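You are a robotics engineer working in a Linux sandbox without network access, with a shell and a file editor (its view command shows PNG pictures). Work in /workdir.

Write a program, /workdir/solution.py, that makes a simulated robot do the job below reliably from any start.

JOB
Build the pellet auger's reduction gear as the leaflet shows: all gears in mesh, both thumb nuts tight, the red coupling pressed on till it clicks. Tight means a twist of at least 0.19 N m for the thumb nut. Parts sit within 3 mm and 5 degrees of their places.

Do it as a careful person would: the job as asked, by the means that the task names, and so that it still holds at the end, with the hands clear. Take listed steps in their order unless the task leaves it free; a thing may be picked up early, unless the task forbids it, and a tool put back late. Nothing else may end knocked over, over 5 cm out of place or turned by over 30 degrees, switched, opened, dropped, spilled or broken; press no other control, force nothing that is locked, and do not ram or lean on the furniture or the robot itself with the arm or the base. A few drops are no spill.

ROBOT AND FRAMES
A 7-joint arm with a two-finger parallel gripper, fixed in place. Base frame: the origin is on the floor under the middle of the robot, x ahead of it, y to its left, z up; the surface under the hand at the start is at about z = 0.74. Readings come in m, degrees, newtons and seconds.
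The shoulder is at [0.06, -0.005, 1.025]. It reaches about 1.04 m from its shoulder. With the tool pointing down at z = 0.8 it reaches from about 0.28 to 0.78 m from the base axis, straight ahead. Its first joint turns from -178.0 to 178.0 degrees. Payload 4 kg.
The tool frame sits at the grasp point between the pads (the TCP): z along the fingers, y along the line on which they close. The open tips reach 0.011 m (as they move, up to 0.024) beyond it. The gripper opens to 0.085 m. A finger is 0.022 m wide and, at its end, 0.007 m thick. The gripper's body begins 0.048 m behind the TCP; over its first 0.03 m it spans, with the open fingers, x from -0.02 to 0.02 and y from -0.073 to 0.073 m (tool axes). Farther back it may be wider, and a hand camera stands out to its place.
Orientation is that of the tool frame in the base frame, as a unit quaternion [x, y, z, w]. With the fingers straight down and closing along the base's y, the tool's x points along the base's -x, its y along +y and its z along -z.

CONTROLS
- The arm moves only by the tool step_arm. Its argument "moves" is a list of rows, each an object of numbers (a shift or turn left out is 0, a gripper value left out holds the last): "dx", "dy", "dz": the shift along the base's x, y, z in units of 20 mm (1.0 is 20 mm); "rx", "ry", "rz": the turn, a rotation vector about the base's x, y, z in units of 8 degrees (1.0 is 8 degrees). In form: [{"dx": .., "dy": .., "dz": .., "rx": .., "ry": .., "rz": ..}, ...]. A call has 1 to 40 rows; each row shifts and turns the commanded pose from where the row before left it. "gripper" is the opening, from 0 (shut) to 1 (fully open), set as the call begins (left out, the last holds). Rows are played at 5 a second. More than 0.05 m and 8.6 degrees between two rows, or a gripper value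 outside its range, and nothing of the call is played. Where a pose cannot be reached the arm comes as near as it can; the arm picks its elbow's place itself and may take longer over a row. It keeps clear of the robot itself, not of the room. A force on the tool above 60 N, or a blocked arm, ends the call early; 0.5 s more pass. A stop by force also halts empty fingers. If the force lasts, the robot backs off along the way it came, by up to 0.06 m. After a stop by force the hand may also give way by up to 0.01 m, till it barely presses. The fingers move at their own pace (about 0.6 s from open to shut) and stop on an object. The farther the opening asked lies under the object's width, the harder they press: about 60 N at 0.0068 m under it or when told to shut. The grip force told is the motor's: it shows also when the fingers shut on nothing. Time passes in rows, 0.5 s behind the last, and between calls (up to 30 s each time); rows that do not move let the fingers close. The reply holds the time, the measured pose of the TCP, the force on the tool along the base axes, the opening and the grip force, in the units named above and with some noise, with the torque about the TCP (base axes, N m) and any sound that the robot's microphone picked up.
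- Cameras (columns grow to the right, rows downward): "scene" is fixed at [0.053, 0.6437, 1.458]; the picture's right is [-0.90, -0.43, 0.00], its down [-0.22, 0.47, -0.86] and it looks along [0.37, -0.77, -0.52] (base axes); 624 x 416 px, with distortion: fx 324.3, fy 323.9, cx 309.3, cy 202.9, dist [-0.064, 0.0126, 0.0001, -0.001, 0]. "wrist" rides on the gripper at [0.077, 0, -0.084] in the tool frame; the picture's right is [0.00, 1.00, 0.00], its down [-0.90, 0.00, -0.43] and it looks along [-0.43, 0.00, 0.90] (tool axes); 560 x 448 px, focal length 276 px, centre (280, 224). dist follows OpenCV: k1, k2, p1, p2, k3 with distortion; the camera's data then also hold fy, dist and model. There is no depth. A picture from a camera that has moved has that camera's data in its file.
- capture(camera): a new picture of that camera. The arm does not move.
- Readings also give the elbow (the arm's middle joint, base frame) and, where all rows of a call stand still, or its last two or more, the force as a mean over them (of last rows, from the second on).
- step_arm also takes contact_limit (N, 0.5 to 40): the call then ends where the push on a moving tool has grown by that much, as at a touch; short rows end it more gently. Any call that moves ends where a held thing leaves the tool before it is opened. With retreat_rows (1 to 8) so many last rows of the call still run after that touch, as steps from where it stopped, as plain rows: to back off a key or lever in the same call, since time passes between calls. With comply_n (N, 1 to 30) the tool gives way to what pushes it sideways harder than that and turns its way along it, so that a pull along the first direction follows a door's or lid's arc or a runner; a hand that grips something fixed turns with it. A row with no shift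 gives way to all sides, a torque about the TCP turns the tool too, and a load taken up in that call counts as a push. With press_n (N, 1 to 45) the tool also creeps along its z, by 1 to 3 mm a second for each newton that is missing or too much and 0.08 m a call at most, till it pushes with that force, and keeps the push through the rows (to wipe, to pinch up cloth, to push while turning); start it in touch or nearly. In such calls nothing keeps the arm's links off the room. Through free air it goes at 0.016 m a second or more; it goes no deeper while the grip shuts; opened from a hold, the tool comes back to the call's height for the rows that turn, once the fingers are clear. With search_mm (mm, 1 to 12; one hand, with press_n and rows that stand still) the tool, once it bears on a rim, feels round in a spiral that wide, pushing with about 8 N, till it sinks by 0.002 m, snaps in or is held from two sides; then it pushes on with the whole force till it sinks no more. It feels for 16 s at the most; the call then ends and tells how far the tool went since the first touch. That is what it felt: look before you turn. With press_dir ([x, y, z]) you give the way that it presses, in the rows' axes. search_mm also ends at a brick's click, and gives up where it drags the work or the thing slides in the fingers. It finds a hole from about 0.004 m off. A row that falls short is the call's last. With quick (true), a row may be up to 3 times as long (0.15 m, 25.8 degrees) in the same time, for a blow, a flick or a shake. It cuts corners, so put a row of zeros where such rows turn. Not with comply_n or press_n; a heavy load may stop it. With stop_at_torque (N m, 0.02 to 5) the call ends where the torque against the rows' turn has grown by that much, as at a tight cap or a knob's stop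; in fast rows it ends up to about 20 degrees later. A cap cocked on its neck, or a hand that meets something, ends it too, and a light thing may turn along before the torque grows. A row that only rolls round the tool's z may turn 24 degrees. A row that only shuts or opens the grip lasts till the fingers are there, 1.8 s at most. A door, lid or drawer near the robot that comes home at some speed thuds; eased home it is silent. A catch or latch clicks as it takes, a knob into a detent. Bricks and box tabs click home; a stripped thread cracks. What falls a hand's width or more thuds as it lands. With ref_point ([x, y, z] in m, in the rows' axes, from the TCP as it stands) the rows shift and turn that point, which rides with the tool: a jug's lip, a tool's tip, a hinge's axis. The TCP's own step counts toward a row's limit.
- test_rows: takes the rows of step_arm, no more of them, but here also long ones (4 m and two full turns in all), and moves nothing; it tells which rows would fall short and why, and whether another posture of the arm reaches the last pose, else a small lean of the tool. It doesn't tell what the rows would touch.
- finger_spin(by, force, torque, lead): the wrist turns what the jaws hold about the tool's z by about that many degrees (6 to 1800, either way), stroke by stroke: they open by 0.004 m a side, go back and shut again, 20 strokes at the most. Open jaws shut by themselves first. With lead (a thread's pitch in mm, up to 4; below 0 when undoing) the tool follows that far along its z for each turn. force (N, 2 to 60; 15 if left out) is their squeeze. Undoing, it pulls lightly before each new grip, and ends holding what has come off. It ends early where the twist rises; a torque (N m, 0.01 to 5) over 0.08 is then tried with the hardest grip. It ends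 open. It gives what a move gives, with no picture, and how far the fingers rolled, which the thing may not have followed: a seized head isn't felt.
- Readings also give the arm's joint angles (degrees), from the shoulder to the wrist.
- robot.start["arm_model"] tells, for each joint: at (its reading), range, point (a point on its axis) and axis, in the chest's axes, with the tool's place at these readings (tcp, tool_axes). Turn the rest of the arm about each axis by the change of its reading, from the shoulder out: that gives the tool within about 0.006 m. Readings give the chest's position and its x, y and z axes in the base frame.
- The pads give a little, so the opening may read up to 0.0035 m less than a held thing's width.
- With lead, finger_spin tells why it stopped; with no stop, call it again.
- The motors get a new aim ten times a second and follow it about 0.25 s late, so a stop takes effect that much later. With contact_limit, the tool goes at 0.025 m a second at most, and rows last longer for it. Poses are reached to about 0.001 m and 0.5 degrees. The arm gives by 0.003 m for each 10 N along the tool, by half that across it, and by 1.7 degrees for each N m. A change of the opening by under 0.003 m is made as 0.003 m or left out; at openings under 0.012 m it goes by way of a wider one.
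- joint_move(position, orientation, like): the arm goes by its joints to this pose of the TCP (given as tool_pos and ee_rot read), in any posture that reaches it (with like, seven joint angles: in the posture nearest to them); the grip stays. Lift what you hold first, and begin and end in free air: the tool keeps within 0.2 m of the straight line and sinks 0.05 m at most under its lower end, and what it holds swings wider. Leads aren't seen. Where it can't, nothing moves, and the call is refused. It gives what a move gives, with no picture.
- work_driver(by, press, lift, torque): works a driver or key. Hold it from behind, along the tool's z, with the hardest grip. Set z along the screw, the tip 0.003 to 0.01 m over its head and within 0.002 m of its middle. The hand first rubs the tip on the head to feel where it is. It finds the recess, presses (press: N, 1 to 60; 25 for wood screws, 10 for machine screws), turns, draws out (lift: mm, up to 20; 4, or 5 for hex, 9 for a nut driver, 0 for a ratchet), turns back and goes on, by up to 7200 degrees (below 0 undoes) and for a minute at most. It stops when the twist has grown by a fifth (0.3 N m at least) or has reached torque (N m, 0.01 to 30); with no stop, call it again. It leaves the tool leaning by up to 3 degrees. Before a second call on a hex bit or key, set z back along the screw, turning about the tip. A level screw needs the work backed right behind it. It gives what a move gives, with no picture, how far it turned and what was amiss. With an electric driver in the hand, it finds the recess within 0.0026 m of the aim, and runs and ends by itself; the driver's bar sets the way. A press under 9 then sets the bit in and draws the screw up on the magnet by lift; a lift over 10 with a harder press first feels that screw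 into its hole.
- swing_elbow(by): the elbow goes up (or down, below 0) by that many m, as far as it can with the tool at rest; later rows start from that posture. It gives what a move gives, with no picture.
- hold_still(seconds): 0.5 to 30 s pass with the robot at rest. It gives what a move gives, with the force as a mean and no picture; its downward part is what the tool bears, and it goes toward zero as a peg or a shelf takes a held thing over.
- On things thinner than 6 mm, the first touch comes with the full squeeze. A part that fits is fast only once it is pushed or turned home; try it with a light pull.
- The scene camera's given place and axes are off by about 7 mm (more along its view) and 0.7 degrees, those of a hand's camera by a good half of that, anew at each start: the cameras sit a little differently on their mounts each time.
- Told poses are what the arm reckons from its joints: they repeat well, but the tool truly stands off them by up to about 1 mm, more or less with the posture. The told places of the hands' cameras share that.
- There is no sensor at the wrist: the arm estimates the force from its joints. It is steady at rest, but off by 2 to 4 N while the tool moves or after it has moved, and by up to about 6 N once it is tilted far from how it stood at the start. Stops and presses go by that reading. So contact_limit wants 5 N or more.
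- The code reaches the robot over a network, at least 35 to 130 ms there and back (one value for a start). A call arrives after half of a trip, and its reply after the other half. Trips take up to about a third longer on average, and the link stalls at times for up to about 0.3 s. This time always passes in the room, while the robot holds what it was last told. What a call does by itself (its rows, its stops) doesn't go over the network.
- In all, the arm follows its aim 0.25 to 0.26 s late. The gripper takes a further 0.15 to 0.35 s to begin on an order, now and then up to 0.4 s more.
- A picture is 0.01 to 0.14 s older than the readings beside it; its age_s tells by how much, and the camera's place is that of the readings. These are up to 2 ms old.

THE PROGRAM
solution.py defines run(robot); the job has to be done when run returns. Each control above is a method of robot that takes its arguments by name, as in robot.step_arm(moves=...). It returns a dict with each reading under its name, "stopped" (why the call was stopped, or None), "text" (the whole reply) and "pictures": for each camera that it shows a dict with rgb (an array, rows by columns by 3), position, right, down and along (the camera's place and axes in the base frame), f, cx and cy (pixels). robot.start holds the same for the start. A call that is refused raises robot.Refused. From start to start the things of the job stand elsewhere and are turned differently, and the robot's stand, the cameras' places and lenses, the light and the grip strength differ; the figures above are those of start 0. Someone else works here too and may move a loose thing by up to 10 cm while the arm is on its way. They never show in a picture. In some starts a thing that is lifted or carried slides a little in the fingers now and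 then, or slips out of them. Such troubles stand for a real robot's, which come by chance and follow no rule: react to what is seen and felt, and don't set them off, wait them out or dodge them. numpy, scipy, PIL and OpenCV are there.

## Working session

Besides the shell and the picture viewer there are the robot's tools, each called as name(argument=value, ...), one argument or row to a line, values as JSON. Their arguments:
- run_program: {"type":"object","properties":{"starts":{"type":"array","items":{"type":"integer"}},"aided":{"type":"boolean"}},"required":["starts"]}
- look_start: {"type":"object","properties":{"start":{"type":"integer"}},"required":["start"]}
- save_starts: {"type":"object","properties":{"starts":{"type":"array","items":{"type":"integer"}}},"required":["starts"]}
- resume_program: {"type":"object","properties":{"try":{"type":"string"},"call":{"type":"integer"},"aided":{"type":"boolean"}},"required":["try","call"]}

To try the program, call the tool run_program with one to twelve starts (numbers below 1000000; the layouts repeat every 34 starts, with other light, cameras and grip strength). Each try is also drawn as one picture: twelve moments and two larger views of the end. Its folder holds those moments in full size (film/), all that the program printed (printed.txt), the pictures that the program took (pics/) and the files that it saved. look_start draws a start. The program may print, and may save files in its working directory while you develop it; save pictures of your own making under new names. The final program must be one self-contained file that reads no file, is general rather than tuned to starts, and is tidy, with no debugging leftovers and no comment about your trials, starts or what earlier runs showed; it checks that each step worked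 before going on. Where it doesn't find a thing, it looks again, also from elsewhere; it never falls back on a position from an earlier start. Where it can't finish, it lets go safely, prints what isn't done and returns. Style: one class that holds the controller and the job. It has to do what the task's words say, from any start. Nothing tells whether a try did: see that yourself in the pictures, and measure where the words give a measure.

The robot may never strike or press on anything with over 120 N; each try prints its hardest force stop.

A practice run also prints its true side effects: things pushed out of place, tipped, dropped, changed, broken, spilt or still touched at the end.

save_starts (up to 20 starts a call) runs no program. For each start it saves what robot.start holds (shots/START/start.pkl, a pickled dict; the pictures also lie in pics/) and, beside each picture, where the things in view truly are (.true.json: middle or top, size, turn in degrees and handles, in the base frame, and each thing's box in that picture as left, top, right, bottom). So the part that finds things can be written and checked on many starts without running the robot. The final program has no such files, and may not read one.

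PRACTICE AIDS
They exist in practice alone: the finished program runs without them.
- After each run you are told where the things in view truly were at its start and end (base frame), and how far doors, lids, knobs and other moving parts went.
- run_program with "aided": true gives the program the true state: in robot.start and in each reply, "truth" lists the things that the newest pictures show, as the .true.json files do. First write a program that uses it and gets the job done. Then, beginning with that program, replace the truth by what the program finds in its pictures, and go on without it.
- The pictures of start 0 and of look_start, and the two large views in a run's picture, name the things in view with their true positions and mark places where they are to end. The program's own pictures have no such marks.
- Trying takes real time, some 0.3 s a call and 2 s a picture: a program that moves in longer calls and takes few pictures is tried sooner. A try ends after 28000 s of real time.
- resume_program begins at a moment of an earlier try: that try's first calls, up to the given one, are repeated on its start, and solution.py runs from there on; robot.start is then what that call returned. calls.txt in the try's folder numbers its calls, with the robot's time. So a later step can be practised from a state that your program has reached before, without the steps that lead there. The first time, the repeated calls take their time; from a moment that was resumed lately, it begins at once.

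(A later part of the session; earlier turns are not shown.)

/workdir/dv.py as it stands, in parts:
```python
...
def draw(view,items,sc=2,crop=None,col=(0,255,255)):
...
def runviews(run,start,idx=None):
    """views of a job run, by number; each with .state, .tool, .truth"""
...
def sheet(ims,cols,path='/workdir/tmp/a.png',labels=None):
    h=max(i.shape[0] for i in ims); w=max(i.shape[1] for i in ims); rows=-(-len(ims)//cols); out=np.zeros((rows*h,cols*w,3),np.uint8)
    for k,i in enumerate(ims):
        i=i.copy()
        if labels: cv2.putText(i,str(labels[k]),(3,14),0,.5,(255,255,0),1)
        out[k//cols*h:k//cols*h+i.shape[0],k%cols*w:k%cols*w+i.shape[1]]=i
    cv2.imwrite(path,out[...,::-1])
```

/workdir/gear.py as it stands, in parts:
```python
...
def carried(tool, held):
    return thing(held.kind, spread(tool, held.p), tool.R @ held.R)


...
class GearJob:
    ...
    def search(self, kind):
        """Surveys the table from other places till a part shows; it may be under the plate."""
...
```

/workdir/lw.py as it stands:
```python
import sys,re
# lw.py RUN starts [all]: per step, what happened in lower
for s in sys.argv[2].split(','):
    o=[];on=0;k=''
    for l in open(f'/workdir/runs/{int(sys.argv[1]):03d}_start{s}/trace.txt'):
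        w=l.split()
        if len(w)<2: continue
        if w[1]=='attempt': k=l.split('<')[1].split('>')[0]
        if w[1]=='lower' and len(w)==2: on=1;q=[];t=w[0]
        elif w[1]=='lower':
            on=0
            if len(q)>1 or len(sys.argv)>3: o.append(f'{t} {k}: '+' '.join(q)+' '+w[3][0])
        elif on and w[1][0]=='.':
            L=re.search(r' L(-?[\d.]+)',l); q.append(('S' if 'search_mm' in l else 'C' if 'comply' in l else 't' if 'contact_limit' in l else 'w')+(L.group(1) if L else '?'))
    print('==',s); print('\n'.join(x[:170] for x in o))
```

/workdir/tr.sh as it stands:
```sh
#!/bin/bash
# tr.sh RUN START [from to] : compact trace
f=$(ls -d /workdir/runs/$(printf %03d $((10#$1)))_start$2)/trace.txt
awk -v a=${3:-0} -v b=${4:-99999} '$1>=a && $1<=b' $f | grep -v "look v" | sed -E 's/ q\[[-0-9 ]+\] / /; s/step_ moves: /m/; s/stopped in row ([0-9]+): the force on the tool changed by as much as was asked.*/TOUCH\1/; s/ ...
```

```bash
cd /workdir && for s in 71 73 36; do echo == $s; grep -E "attempt <|!!|plan +-> <|inspect ->|set_down ->|fit_held" runs/026_start$s/trace.txt | awk '/attempt <bearing -57.5 11/{f=1} /attempt <short spacer 19.2/{f=0} f' | sed -E 's/ +/ /g' | cut -c1-200; done
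```

```text
== 71
 201.9 attempt <bearing -57.5 11> 0
 207.1 inspect -> <bearing [0.3344 0.3451 0.739 ] t0 m0.54 q2.10>
 207.1 plan -> <plan c1.65 skew0 tilt0 held[ 0. -0. 27.1] w26 lift2.0 q[107. -0. 32. -7.] goal[0.4706 0.3668 0.751 ] gt0 q[82. 0. 48. 39.]>
 214.9 !! the fingers did not close on the bearing
 214.9 attempt <bearing -57.5 11> 1
 233.0 inspect -> <bearing [0.3674 0.3871 0.7391] t0 m0.56 q2.16>
 233.0 plan -> <plan c1.67 skew0 tilt0 held[-0. -0. 27.1] w26 lift2.0 q[95. -0. 39. -7.] goal[0.4704 0.3668 0.751 ] gt0 q[ 82. 0. 48. -51.]>
 243.8 fit_held v59 -> <held bearing [ 0.4 0. 29. ] a-0.0 m0.52>
 247.2 fit_held v60 -> <held bearing [ 0.4 0. 27. ] a-0.0 m0.38>
 248.7 fit_held v61 -> <held bearing [ 0.4 0. 27. ] a-0.0 m0.48>
 296.1 attempt <bearing 57.5 11> 0
 302.8 inspect -> <bearing [0.2322 0.2489 0.7397] t0 m0.50 q2.09>
 302.8 plan -> <plan c1.63 skew0 tilt0 held[-0. -0. 27.1] w26 lift2.0 q[133. -0. 15. 4.] goal[0.4045 0.4583 0.751 ] gt0 q[77. 0. 51. 28.]>
 314.2 fit_held v66 -> <held bearing [-0.3 0. 27.2] a-0.0 m0.78>
 318.1 fit_held v67 -> <held bearing [-0.3 0. 27.2] a-0.0 m0.43>
 319.6 fit_held v68 -> <held bearing [-0.3 0. 27.2] a-0.0 m0.51>
== 73
 199.6 attempt <bearing -57.5 11> 0
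 204.6 inspect -> <bearing [0.2262 0.4643 0.7506] t47 m0.60 q1.66>
 204.6 plan -> <plan c1.22 skew10 tilt37 held[-0.5 0. 26.2] w26 lift0.0 q[55. 19. 90. 28.] goal[0.294 0.494 0.74 ] gt0 q[97. 2. 28. -7.]>
 214.9 !! the fingers did not close on the bearing
 214.9 attempt <bearing -57.5 11> 1
 233.6 inspect -> <bearing [0.2511 0.4608 0.7468] t25 m0.68 q2.35>
 233.6 plan -> <plan c2.59 skew0 tilt25 held[ 0.1 0. 27.2] w26 lift1.8 q[ 69. -16. 73. -30.] goal[0.4279 0.424 0.751 ] gt0 q[80. 0. 50. 17.]>
 245.7 fit_held v61 -> <held bearing [ 0.2 0. 27.3] a-0.0 m0.80>
 247.3 !! the bearing slipped from the fingers
 247.3 attempt <bearing -57.5 11> 2
 275.2 inspect -> <bearing [0.2824 0.2388 0.7517] t51 m0.56 q1.50>
 275.2 plan -> <plan c1.75 skew50 tilt1 held[ 9.3 -0. 24.3] w26 lift0.0 q[131. 1. 17. -25.] goal[0.3917 0.257 0.7433] gt15 q[90. 28. 64. 29.]>
 287.2 fit_held v73 -> <held bearing [ 9.5 0. 23.6] a50.0 m0.89>
 291.4 !! the bearing slipped from the fingers
 291.4 attempt <bearing -57.5 11> 3
 313.9 inspect -> <bearing [0.2543 0.5172 0.7408] t0 m0.64 q2.19>
 313.9 plan -> <plan c3.08 skew30 tilt30 held[-6.5 -0. 27.3] w26 lift0.0 q[ 59. 24. 78. -137.] goal[0.34 0.396 0.74 ] gt0 q[130. 11. -20. -4.]>
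 325.7 !! the fingers did not close on the bearing
 325.7 attempt <bearing -57.5 11> 4
 346.6 inspect -> <bearing [0.2594 0.514 0.7404] t1 m0.64 q2.25>
 346.6 plan -> <plan c2.38 skew0 tilt1 held[-0. 0. 27.1] w26 lift2.0 q[81. -0. 48. 70.] goal[0.4279 0.4239 0.751 ] gt0 q[80. 0. 50. 47.]>
 356.0 !! the fingers did not close on the bearing
 356.0 attempt <bearing -57.5 11> 5
 374.9 inspect -> <bearing [0.2612 0.5161 0.7404] t0 m0.65 q2.28>
 374.9 plan -> <plan c2.62 skew0 tilt0 held[-0. -0. 27.1] w26 lift2.0 q[ 82. -0. 47. -114.] goal[0.4279 0.4238 0.751 ] gt0 q[ 80. 0. 50. -73.]>
 387.9 fit_held v96 -> <held bearing [ 0.3 0. 26.6] a-0.0 m0.56>
 391.2 fit_held v97 -> <held bearing [ 0.3 0. 26.6] a-0.0 m0.37>
 392.6 fit_held v98 -> <held bearing [ 0.3 0. 26.6] a-0.0 m0.43>
 439.7 attempt <bearing 57.5 11> 0
 445.5 inspect -> <bearing [0.458 0.2831 0.7401] t0 m0.65 q2.26>
 445.5 plan -> <plan c1.61 skew0 tilt0 held[ 0. 0. 27.1] w26 lift2.0 q[97. -0. 38. -6.] goal[0.3862 0.532 0.751 ] gt0 q[62. 0. 60. 7.]>
 456.0 fit_held v103 -> <held bearing [ 0. 0. 27.3] a-0.0 m0.73>
 460.1 fit_held v104 -> <held bearing [ 0. 0. 27.3] a-0.0 m0.31>
 461.6 fit_held v105 -> <held bearing [ 0. 0. 27.3] a-0.0 m0.55>
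== 36
 205.8 attempt <bearing -57.5 11> 0
 211.2 inspect -> <bearing [0.4196 0.0258 0.7467] t19 m0.54 q1.55> cpu1.4
 211.2 plan -> <plan c1.90 skew0 tilt19 held[ 0.2 -0. 27.9] w26 lift1.2 q[103. -7. 51. -58.] goal[0.5365 0.1533 0.751 ] gt0 q[94. 0. 41. 25.]>
 221.9 !! the fingers did not close on the bearing
 221.9 attempt <bearing -57.5 11> 1
 248.2 inspect -> <bearing [0.3712 0.137 0.7499] t0 m0.62 q1.75> cpu1.4
 248.2 plan -> <plan c1.68 skew0 tilt0 held[-0. -0. 27.1] w26 lift2.0 q[126. -0. 21. 5.] goal[0.5373 0.1533 0.751 ] gt0 q[94. 0. 41. 55.]>
 260.3 fit_held v59 -> <held bearing [-0.5 0. 27.2] a-0.0 m0.75>
 262.9 fit_held v60 -> <held bearing [-0.5 0. 27.2] a-0.0 m0.58>
 264.4 fit_held v61 -> <held bearing [-0.5 0. 27.2] a-0.0 m0.55>
 288.9 attempt <bearing 57.5 11> 0
 302.0 inspect -> <bearing [ 0.3694 -0.0355 0.7485] t74 m0.62 q1.88>
 302.0 plan -> <plan c3.65 skew70 tilt4 held[12.9 0. 20.8] w26 lift0.0 q[138. -2. 6. 6.] goal[ 0.514 -0.098 0.7463] gt30 q[ 86. -36. 67. -34.]>
 305.8 !! the bearing is no longer where it was
 305.8 attempt <bearing 57.5 11> 1
 337.3 inspect -> <bearing [ 0.3702 -0.0379 0.7521] t74 m0.61 q1.90>
 337.3 plan -> <plan c4.02 skew70 tilt4 held[ 3.1 0. 23.8] w26 lift0.0 q[136. -1. 10. 6.] goal[ 0.516 -0.096 0.7463] gt30 q[ 47. 5. 101. 7.]>
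 342.2 !! the bearing is no longer where it was
 342.2 attempt <bearing 57.5 11> 2
 373.3 inspect -> <bearing [ 0.3692 -0.0373 0.749 ] t74 m0.60 q1.83>
 373.3 plan -> <plan c5.11 skew70 tilt4 held[12.9 0. 20.8] w26 lift0.0 q[138. -2. 7. 6.] goal[ 0.5126 -0.0974 0.7463] gt30 q[118. -80. 40. -23.]>
 377.9 !! the bearing is no longer where it was
 377.9 attempt <bearing 57.5 11> 3
 405.1 inspect -> <bearing [0.4575 0.2674 0.7523] t0 m0.66 q2.33> cpu1.0
 405.1 plan -> <plan c1.65 skew0 tilt0 held[-0. -0. 27.1] w26 lift2.0 q[ 99. -0. 39. -19.] goal[0.5328 0.0382 0.751 ] gt0 q[100. -0. 38. 38.]>
 416.3 fit_held v93 -> <held bearing [-0.3 0. 27.5] a-0.0 m0.67>
 420.1 fit_held v94 -> <held bearing [-0.3 0. 27.5] a-0.0 m0.69>
 421.6 fit_held v95 -> <held bearing [-0.3 0. 27.5] a-0.0 m0.79>
```

```bash
cd /workdir && W=230 ./tr.sh 26 71 207 215; W=230 ./tr.sh 26 71 233.1 246; W=230 ./tr.sh 26 50 265.4 274;  W=230 ./tr.sh 26 50 201 212; W=230 ./tr.sh 26 73 346.7 356.5; W=230 ./tr.sh 26 73 375 388
```

```text
 207.1   .117 m10, g: 1 p[.2757 .3663 .8588] e[-0. .1 -0.] .2 F[-.6 .2 -2.2] w.0852 
 207.1   find_parts [bearing] -> [<bearing [.3344 .3451 .739] t0 m.54 q2.10>]
 207.1  inspect -> <bearing [.3344 .3451 .739] t0 m.54 q2.10>
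 207.1  plan  -> <plan c1.65 skew0 tilt0 held[0. -0. 27.1] w26 lift2.0 q[107. -0. 32. -7.] goal[.4706 .3668 .751] gt0 q[82. 0. 48. 39.]>
 207.1  pick <bearing [.3344 .3451 .739] t0 m.54 q2.10>
 210.2   .119 m7, g: .42 p[.3343 .3444 .7956] e[-.1 -.7 -.4] .2 F[-1. 1.3 -1.4] w.0353 
 211.1   .121 m1 p[.3343 .3458 .7925] e[-.3 .2 .5] .1 F[-1.3 .3 -.8] w.0353 
 212.8   .122 m6, cl: 8 p[.3341 .3459 .7659] e[-.5 .3 -.1] .2 F[-.9 -1.4 -1.7] w.0353 
 213.8   .123 m2 p[.3341 .3457 .7658] e[-.5 .1 -.2] .4 F[-.9 -.1 -1.4] w.0353 
 214.9   .124 m1, g: .0 p[.3342 .3457 .7659] F[-.9 -.1 -1.4] w.0 
 214.9   !! the fingers did not close on the bearing
 214.9 attempt <bearing -57.5 11> 1
 214.9  free_hand 
 236.2   .139 m7, g: .42 p[.3673 .3869 .7962] e[-.1 -.2 0.] .4 F[-.1 .7 -.3] w.036 
 237.1   .141 m1 p[.3681 .3873 .7922] e[.3 0. 0.] .5 F[-.6 -.5 -1.2] w.036 
 238.8   .142 m6, cl: 8 p[.3675 .3867 .7663] e[-.3 -.6 .1] .3 F[-1.1 -.3 -2.] w.0355 
 239.8   .143 m2 p[.3676 .3869 .7666] e[-.2 -.4 .4] .3 F[-1.1 -.3 -1.9] w.0355 
 240.9   .144 m1, g: .0 p[.3684 .3879 .7663] F[-1. .3 -.6] w.0257 
 242.6   .146 m5 p[.368 .3875 .7865] e[.1 .1 .2] .1 L19.0 F[-.7 0. -1.4] w.0257 
 243.8   .147 m3 p[.3683 .3877 .8116] e[.3 .3 .2] .0 L44.1 F[-.6 -.3 -.5] w.0257 
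 243.8   fit_held v59 -> <held bearing [.4 0. 29.] a-.0 m.52>
 243.8  line_up 
 268.6   .161 m9, g: .42 p[.2877 .1925 .7997] e[-.1 -.6 .2] .3 F[.3 -1. .5] w.0356 
 269.4   .163 m1 p[.2881 .1928 .7953] e[.4 -.4 -.2] .5 F[1. -1.5 1.5] w.0356 
 271.2   .164 m6, cl: 8 p[.2881 .193 .77] e[.4 -.2 .5] .1 F[.6 -.2 .9] w.0356 
 272.1   .165 m2 p[.2881 .193 .77] e[.4 -.2 .5] .1 F[.7 -.3 1.2] w.0356 
 273.4   .166 m1, g: .0 p[.2883 .1933 .7717] F[1.1 .2 4.4] w.0 
 273.4   !! the fingers did not close on the bearing
 273.4 attempt <bearing 57.5 11> 1
 273.4  free_hand 
 204.2   .119 m8, g: .42 p[.3792 .1924 .7982] e[-.4 .2 0.] .3 F[.8 -.2 1.1] w.0356 
 205.1   .121 m1 p[.3793 .1927 .7943] e[-.3 .8 .1] .3 F[1.6 .2 -.2] w.0356 
 206.8   .122 m6, cl: 8 p[.3794 .192 .768] e[-.2 .1 -.2] .2 F[.3 -.1 1.] w.0356 
 207.8   .123 m2 p[.3797 .1921 .7684] e[.1 .2 .2] .2 F[.3 -.2 1.1] w.0356 
 208.9   .124 m1, g: .0 p[.3801 .1923 .7683] F[.2 -.3 1.2] w.0252 
 210.5   .126 m5 p[.3799 .1924 .7891] e[.1 .3 .8] .0 L21.8 F[.4 -.4 -.1] w.0252 
 211.7   .127 m3 p[.3795 .192 .8137] e[-.3 -.2 .2] .0 L46.4 F[1.8 -.5 1.8] w.0252 
 211.7   fit_held v52 -> <held bearing [-.2 0. 28.8] a-.0 m.61>
 211.7  line_up 
 351.1   .222 m14, g: .42 p[.2599 .5143 .7977] e[.3 -0. .2] .6 F[-.2 -3.2 -1.4] w.0356 
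 352.0   .224 m1 p[.2599 .5144 .7932] e[-.1 .1 -.2] .3 F[-2. .1 .1] w.0356 
 353.7   .225 m6, cl: 8 p[.26 .5138 .7671] e[-0. -.5 -.3] .4 F[-1.8 -2. -3.3] w.0356 
 354.7   .226 m2 p[.26 .5148 .7672] e[-0. .5 -.2] .3 F[-1.7 -1.6 -2.8] w.0356 
 356.0   .227 m1, g: .0 p[.26 .5155 .7712] F[-1.9 -1.2 0.] w.0 
 356.0   !! the fingers did not close on the bearing
 356.0 attempt <bearing -57.5 11> 5
 356.0  free_hand 
 380.4   .242 m20, g: .42 p[.2618 .5158 .797] e[.6 -.3 -.5] .5 F[-1.4 -1.4 -2.7] w.0356 
 381.3   .244 m1 p[.2613 .5173 .7928] e[.2 .6 -.6] .3 F[-1.5 -2.7 -.8] w.0356 
 383.0   .245 m6, cl: 8 p[.2612 .5171 .7668] e[.1 .4 -.6] .3 F[-.8 -.9 -2.5] w.0356 
 384.0   .246 m2 p[.2611 .5171 .767] e[0. .4 -.4] .5 F[-.7 -.1 -3.] w.0356 
 385.1   .247 m1, g: .0 p[.2608 .5168 .767] F[-1.3 -1.2 -3.] w.0256 
 386.8   .249 m5 p[.2614 .5166 .7877] e[.4 -.2 .5] .0 L21.1 F[-1. -1.9 -2.4] w.0256 
 387.9   .250 m3 p[.261 .5166 .8125] e[-.1 -.2 .1] .1 L45.9 F[-1.4 -1.9 -1.4] w.0256 
 387.9   fit_held v96 -> <held bearing [.3 0. 26.6] a-.0 m.56>
 387.9  line_up 
```

```bash
cd /workdir && export OMP_NUM_THREADS=1 && cat > pk.py <<'E'
"""pk.py RUN start:t,t start:t : last view before each time, with the known things drawn"""
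import sys; from dv import *
run=int(sys.argv[1]); ims=[]; lab=[]
for a in sys.argv[2:]:
    s,ts=a.split(':'); s=int(s); L=[(float(l.split()[0]),int(l.split('look v')[1])) for l in open(f'runs/{run:03d}_start{s}/trace.txt') if 'look v' in l]
    idx=[int(t[1:]) if t[0]=='v' else [n for tt,n in L if tt<=float(t)][-1] for t in ts.split(',')]; V=runviews(run,s,idx)
    for n in idx:
        v=V[n]; st=v.state; its=list(st['loose'])+([carried(v.tool,st['held'])] if st['held'] else [])
        ims.append(draw(v,its,1) if not os.environ.get('RAW') else v.rgb.copy()) if (os:=__import__('os')) else 0; lab.append(f'{s} v{n} t{v.t:.0f}')
sheet(ims,min(3,len(ims)),labels=lab)
E
RAW=1 python3 pk.py 26 71:211 73:208.9,320,352,381 50:269
```

```text
(no output)
```

View /workdir/tmp/a.png

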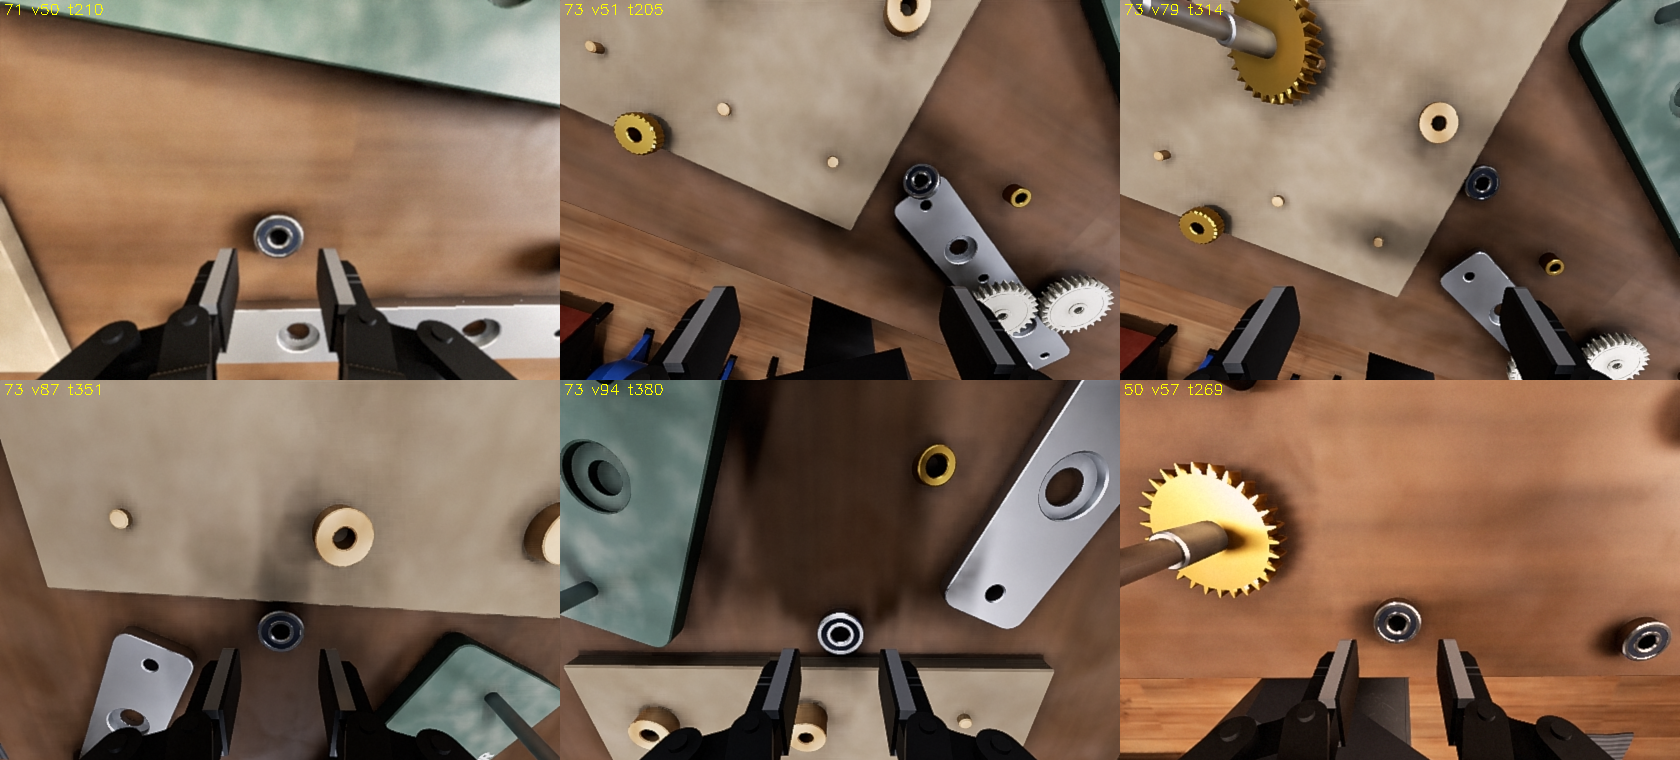

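```bash
cd /workdir && cat > tmp/gp.py <<'E'
import re,sys,glob,numpy as np
for d in sorted(glob.glob('/workdir/runs/02[346]_start*')):
    L=open(d+'/trace.txt').read().split('\n'); out=[]; P=[]
    for i,l in enumerate(L):
        m=re.search(r' pick <bearing \[([^]]*)\] t[012] ',l)
        if m:
            z=float(m.group(1).split()[2]); f=min((.74,.75,.752),key=lambda f:abs(z-f-.0007))
            pl=L[i-1]; 
            if 'skew0 ' not in pl: continue
            for k in range(i,min(i+14,len(L))):
                if 'gripper: 0.0 ' in L[k] or 'gripper: 0 ' in L[k]:
                    g=lambda s:np.array(re.search(r' p\[([^]]*)\]',s).group(1).split(),float)
                    w=float(re.search(r' w([\d.]+)',L[k]).group(1)); a,b=g(L[k-1]),g(L[k])
                    out.append('%.1f%s'%((a[2]-f-.0241)*1e3,'' if w>.02 else 'X(%+.1f)'%((b[2]-a[2])*1e3))); break
        m=re.search(r'press_home -> ([\d.]+)',l)
        if m: P.append(m.group(1)[:4])
    print(d[-11:],' '.join(out),'| P',' '.join(P[:2]))
E
python3 tmp/gp.py; python3 lw.py 26 73,50,71 | cut -c1-900
```

```text
023_start13 1.8 3.7 | P 10.4 10.5
/023_start3 3.3 2.7 | P 10.3 11.5
/023_start4 2.9 4.1 3.6 | P 12.0 10.2
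/023_start6 3.5 2.3 | P 10.6 10.5
/023_start7 4.1 3.8 | P 10.5 12.0
/023_start9 2.7 3.2 | P 11.1 11.1
/024_start0 3.4 4.8 3.7 | P 10.4 10.3
024_start13 2.8 3.3 1.0 1.4 | P 10.5 10.5
024_start21  | P 
024_start24  | P 
/024_start4 4.1 3.7 2.3 1.1 | P 10.0 10.1
/024_start6 2.7 2.8 1.9 1.0 | P 7.88 10.3
/024_start9 2.7 3.4 1.5 1.6 | P 11.4 11.0
026_start36 3.0 3.7 | P 10.5 10.6
026_start46 2.7 2.8 1.2 1.9 | P 10.2 10.3
026_start50 4.3 5.9X(+1.7) 5.5X(+2.2) 5.0X(+2.6) 6.2X(+1.3) 5.1X(-0.2) 5.3X(-0.4) 4.4 | P 10.2 9.88
026_start54 1.6 1.8 1.7 2.0 | P 5.48 10.8
026_start55 2.9 4.7 1.5 3.2 | P 10.2 10.6
026_start58 4.0 3.6 1.9 1.7 | P 10.3 10.5
026_start62 2.9 3.6 1.1 2.5 | P 11.2 11.1
026_start67 4.0 2.6 1.3 1.2 2.0 2.4 | P 9.78 9.78
026_start69 4.3 3.3 1.1 2.4 | P 10.2 10.4
026_start71 1.7X(+0.1) 2.5 2.8 3.3 0.6 | P 10.5 10.4
026_start73 3.1X(+4.0) 2.9 3.3 2.0 1.4 | P 9.78 9.58
026_start76 3.5 1.2 1.0 | P 9.78 10.0
== 73
393.9 bearing -57.5 11: t15.3 S13.6 t13.6 T
462.9 bearing 57.5 11: t15.9 S11.7 t11.7 T
597.0 double gear -19.2 16: t28.9 w32.2 t16.6 T
698.8 long spacer -111 16: t66.3 C30.2 t18.0 T
734.4 long spacer 111 16: t18.6 C18.7 t18.7 S18.7 t18.7 C18.6 t18.8 T
786.3 pinion 57.5 11.5: t22.2 w24.8 t11.8 T
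== 50
217.3 bearing -57.5 11: t15.4 S12.1 t12.0 T
452.6 bearing 57.5 11: t17.9 S13.6 t13.6 T
581.2 double gear -19.2 16: t29.6 w32.4 t17.7 T
617.0 short spacer -19.2 43: t64.8 S64.6 t64.6 F
672.4 double gear 19.2 29: t42.2 w45.3 t42.2 w45.2 t42.5 w45.9 t42.2 w45.5 t42.3 w45.4 t42.6 S30.9 t30.9 T
729.7 long spacer -111 16: t18.5 C18.5 t18.4 T
771.8 long spacer 111 16: t70.8 C59.0 t19.6 C19.4 t19.4 S19.6 t19.5 C19.6 t19.6 T
== 71
250.0 bearing -57.5 11: t15.2 S12.7 t12.7 T
632.7 short spacer 19.2 16: t60.5 S19.5 t19.5 T
794.5 double gear 19.2 29: t40.8 w44.2 t41.0 w44.0 t40.8 w44.0 t41.2 w43.9 t40.5 w43.3 t30.1 T
910.0 pinion 57.5 11.5: t17.4 S10.7 t10.5 T
995.3 bearing -57.5 62: t86.0 S80.1 t80.1 T
```

```bash
cd /workdir && W=200 ./tr.sh 26 73 209 215; W=200 ./tr.sh 26 73 238 247.3;  W=200 ./tr.sh 26 73 282 291.4; W=200 ./tr.sh 26 73 320 325.7; echo; W=200 ./tr.sh 26 36 215 222;  RAW=1 python3 pk.py 26 73:211,241,283 36:217,305.8,342.2
```

```text
 210.2    .123 m16, g: .42 p[.2193 .4792 .8019] e[.4 .4 .8] .4 F[-2. -.5 -1.] w.0356 
 211.0    .125 m1 p[.2186 .4804 .7973] e[.3 .1 .3] .3 F[-4.2 -2.2 -2.4] w.0356 
 212.8    .126 m6, cl: 8 p[.218 .4804 .7713] e[-.3 .1 .3] .3 F[-2.4 .9 -1.4] w.0356 
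 213.7    .127 m2 p[.2179 .4806 .7712] e[-.4 .3 .2] .4 F[-1.8 -1.7 -1.5] w.0356 
 214.9    .128 m1, g: .0 p[.218 .4804 .7711] F[-2.2 -1.1 -1.2] w.0 stopped in row 1: the held thing left the tool; the commanded pose is now the measured one
 214.9    !! the fingers did not close on the bearing
 214.9 attempt <bearing -57.5 11> 1
 214.9  free_hand 
 238.0   .143 m14, g: .42 p[.2617 .4646 .8008] e[-.1 -.1 -.7] .3 F[-1.9 -1.1 -2.6] w.036 
 238.9   .145 m1 p[.2619 .4651 .7974] e[-.1 .1 -.1] .4 F[-1.8 -2.2 -1.] w.036 
 240.6   .146 m6, cl: 8 p[.2617 .4654 .7714] e[-.3 .4 -.1] .5 F[-1. 0. -3.] w.036 
 241.6   .147 m2 p[.2618 .4653 .7716] e[-.2 .3 .1] .6 F[-1.6 -2.5 -.5] w.036 
 242.9   .148 m1, g: .0 p[.2618 .4652 .7721] F[-1.4 -2.5 -.2] w.0248 
 244.6   .150 m5 p[.2625 .4649 .7917] e[.6 -.2 0.] .1 L26.9 F[-2.9 -.7 -1.9] w.0248 
 245.7   .151 m3 p[.2621 .4652 .8168] e[0. .1 .1] .2 L52.1 F[-1.5 -1.7 -1.4] w.0248 
 245.7   fit_held v61 -> <held bearing [.2 0. 27.3] a-.0 m.80>
 245.7  line_up 
 247.3   .153 m15 p[.3278 .4552 .8161] e[-100. 31.4 10.8] 31.6 L49.7 F[-1.5 -1.2 -1.4] w.0 stopped in row 6: the held thing left the tool; the commanded pose is now the measured one
 247.3   !! the bearing slipped from the fingers
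 247.3 attempt <bearing -57.5 11> 2
 247.3  free_hand 
 282.3    .179 m6, cl: 8 p[.2739 .2347 .775] e[.1 -.1 -.8] .2 F[-3.2 -1.7 -2.1] w.0356 
 283.2    .180 m2 p[.2737 .2345 .7751] e[-.1 -.3 -.7] .1 F[-3.1 -1.2 -2.1] w.0356 
 284.4    .181 m1, g: .0 p[.2736 .2344 .7754] F[-3.5 -1.3 -1.8] w.0256 
 286.0    .183 m5 p[.2738 .2349 .7959] e[.1 .3 .4] .1 L32.5 F[-.7 -2.5 .5] w.0256 
 287.2    .184 m3 p[.273 .2345 .8207] e[-.7 -.2 .1] .0 L57.3 F[-.3 -1.5 -2.1] w.0256 
 287.2    fit_held v73 -> <held bearing [9.5 0. 23.6] a50.0 m.89>
 287.2   set_down <bearing [.3917 .257 .7433] t15>
 291.4    .186 m20 p[.3902 .2623 .7932] e[-0. -.2 .2] .5 L28.4 F[-.6 1.4 -1.6] w.0 stopped in row 20: the held thing left the tool; the commanded pose is now the measured one
 291.4    !! the bearing slipped from the fingers
 291.4 attempt <bearing -57.5 11> 3
 291.4  free_hand 
 320.8    .202 m24, g: .42 p[.2486 .523 .7982] e[-.1 .1 .4] .3 F[-1.1 -.9 -.7] w.0356 
 321.6    .204 m1 p[.2485 .5224 .794] e[-0. -.8 .3] .2 F[-2.2 -1.8 -2.5] w.0356 
 323.4    .205 m6, cl: 8 p[.2487 .5229 .7682] e[.2 -.3 .5] .2 F[-2.3 .4 .2] w.0356 
 324.3    .206 m2 p[.2482 .5228 .7682] e[-.3 -.4 .5] .4 F[-2.3 .2 -.6] w.0356 
 325.7    .207 m1, g: .0 p[.2477 .5252 .772] F[-2.2 .6 1.3] w.0 
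 325.7    !! the fingers did not close on the bearing
 325.7 attempt <bearing -57.5 11> 4
 325.7  free_hand 

 217.0   .119 m16, g: .42 p[.4277 .0233 .8035] e[-.2 .3 .3] .4 F[-1.3 -1. -2.4] w.0355 
 217.9   .121 m1 p[.428 .0227 .7995] e[.1 -.3 .3] .3 F[-.8 -.8 -2.5] w.0355 
 219.6   .122 m6, cl: 8 p[.4282 .0232 .773] e[.3 .2 -.2] .4 F[.3 -2. -3.3] w.0355 
 220.6   .123 m2 p[.428 .0231 .7733] e[.1 .1 .1] .4 F[-.6 .2 -4.1] w.0355 
 221.9   .124 m1, g: .0 p[.4308 .0226 .7774] F[-.3 -.7 1.8] w.0079 
 221.9   !! the fingers did not close on the bearing
 221.9 attempt <bearing -57.5 11> 1
 221.9  free_hand 
```

View /workdir/tmp/a.png

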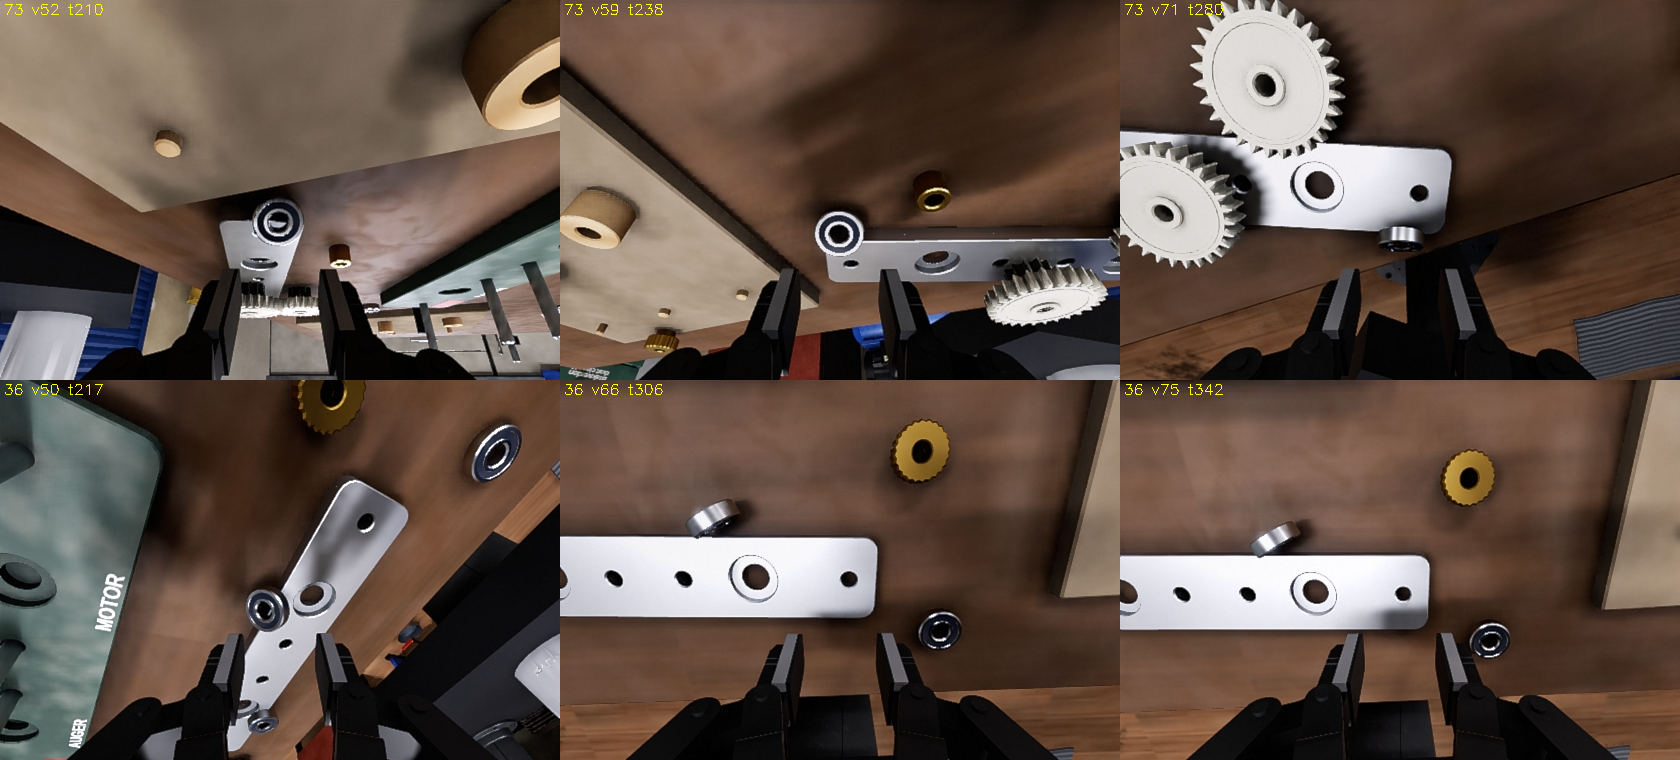

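```bash
cd /workdir && export OMP_NUM_THREADS=1 && W=420 ./tr.sh 26 36 205.8 211.2 | grep -v "^ *[0-9.]* *\.[0-9]"; W=600 ./tr.sh 26 36 222 302 | grep -E "find_parts|loose|inspect|search" ; grep -E "look v" runs/026_start36/trace.txt | awk '$1>205 && $1<306 {printf "%s:%s ",$1,$3}'; python3 pk.py 26 36:v48,v49,v50,v64,v65,v66
```

```text
 224.7  search_near [.4248 .0247 .7584]
 236.1   find_parts [bearing,pinion] -> [] cpu5.1
 236.1  loose [<plate [.3953 .0693 .7411] t0 y89.9 m.69>,<wheel [.3363 .414 .7413] t0 m.81 q2.31>,<double gear [.6492 .034 .7407] t0 m.71 q1.97>,<double gear [.4514 .5308 .7411] t0 m.66 q1.80>,<bearing [.4573 .2675 .7529] t0 m.80 q2.58>,<bearing [.3485 -.0953 .7403] t0 m.72 q2.43>,<coupling [.3958 .3125 .753] t0 m.61 q2.29>,<long spacer [.4075 .2547 .7538] t0 m.73 q2.41>,<long spacer [.5217 -.3955 .7416] t0 m.79 q2.37>,<nut [.3557 .2357 .7403] t0 m.72 q2.34>,<nut [.4444 -.076 .7411] t0 m.67 q2.24>,<bearing [.3731 .1365 .7496] t0 m.66 q1.73>,<short spacer [.5968 -.1069 .7411] t0 m.75 q2.46>,<sh
 236.1  inspect <bearing [.3731 .1365 .7496] t0 m.66 q1.73>
 248.2   find_parts [bearing,bearing,pinion] -> [<bearing [.3712 .137 .7499] t0 m.62 q1.75>,<bearing [.416 .0242 .7552] t90 m.54 q1.43>] cpu1.2
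 248.2  inspect -> <bearing [.3712 .137 .7499] t0 m.62 q1.75> cpu1.4
 288.9  inspect <bearing [.416 .0242 .7552] t90 m.54 q1.43>
 295.1   find_parts [bearing,pinion] -> [<bearing [.3687 -.0356 .7472] t63 m.42 q1.70>] cpu1.3
 295.1  inspect <bearing [.3687 -.0356 .7472] t63 m.42 q1.70>
 302.0   find_parts [bearing,pinion] -> [<bearing [.3694 -.0355 .7485] t74 m.62 q1.88>]
 302.0  inspect -> <bearing [.3694 -.0355 .7485] t74 m.62 q1.88>
205.8:v47 208.3:v48 211.2:v49 217.0:v50 228.5:v51 231.0:v52 233.4:v53 236.1:v54 245.2:v55 248.2:v56 252.6:v57 257.5:v58 260.3:v59 262.9:v60 264.4:v61 292.3:v62 295.1:v63 298.7:v64 302.0:v65 305.8:v66 
```

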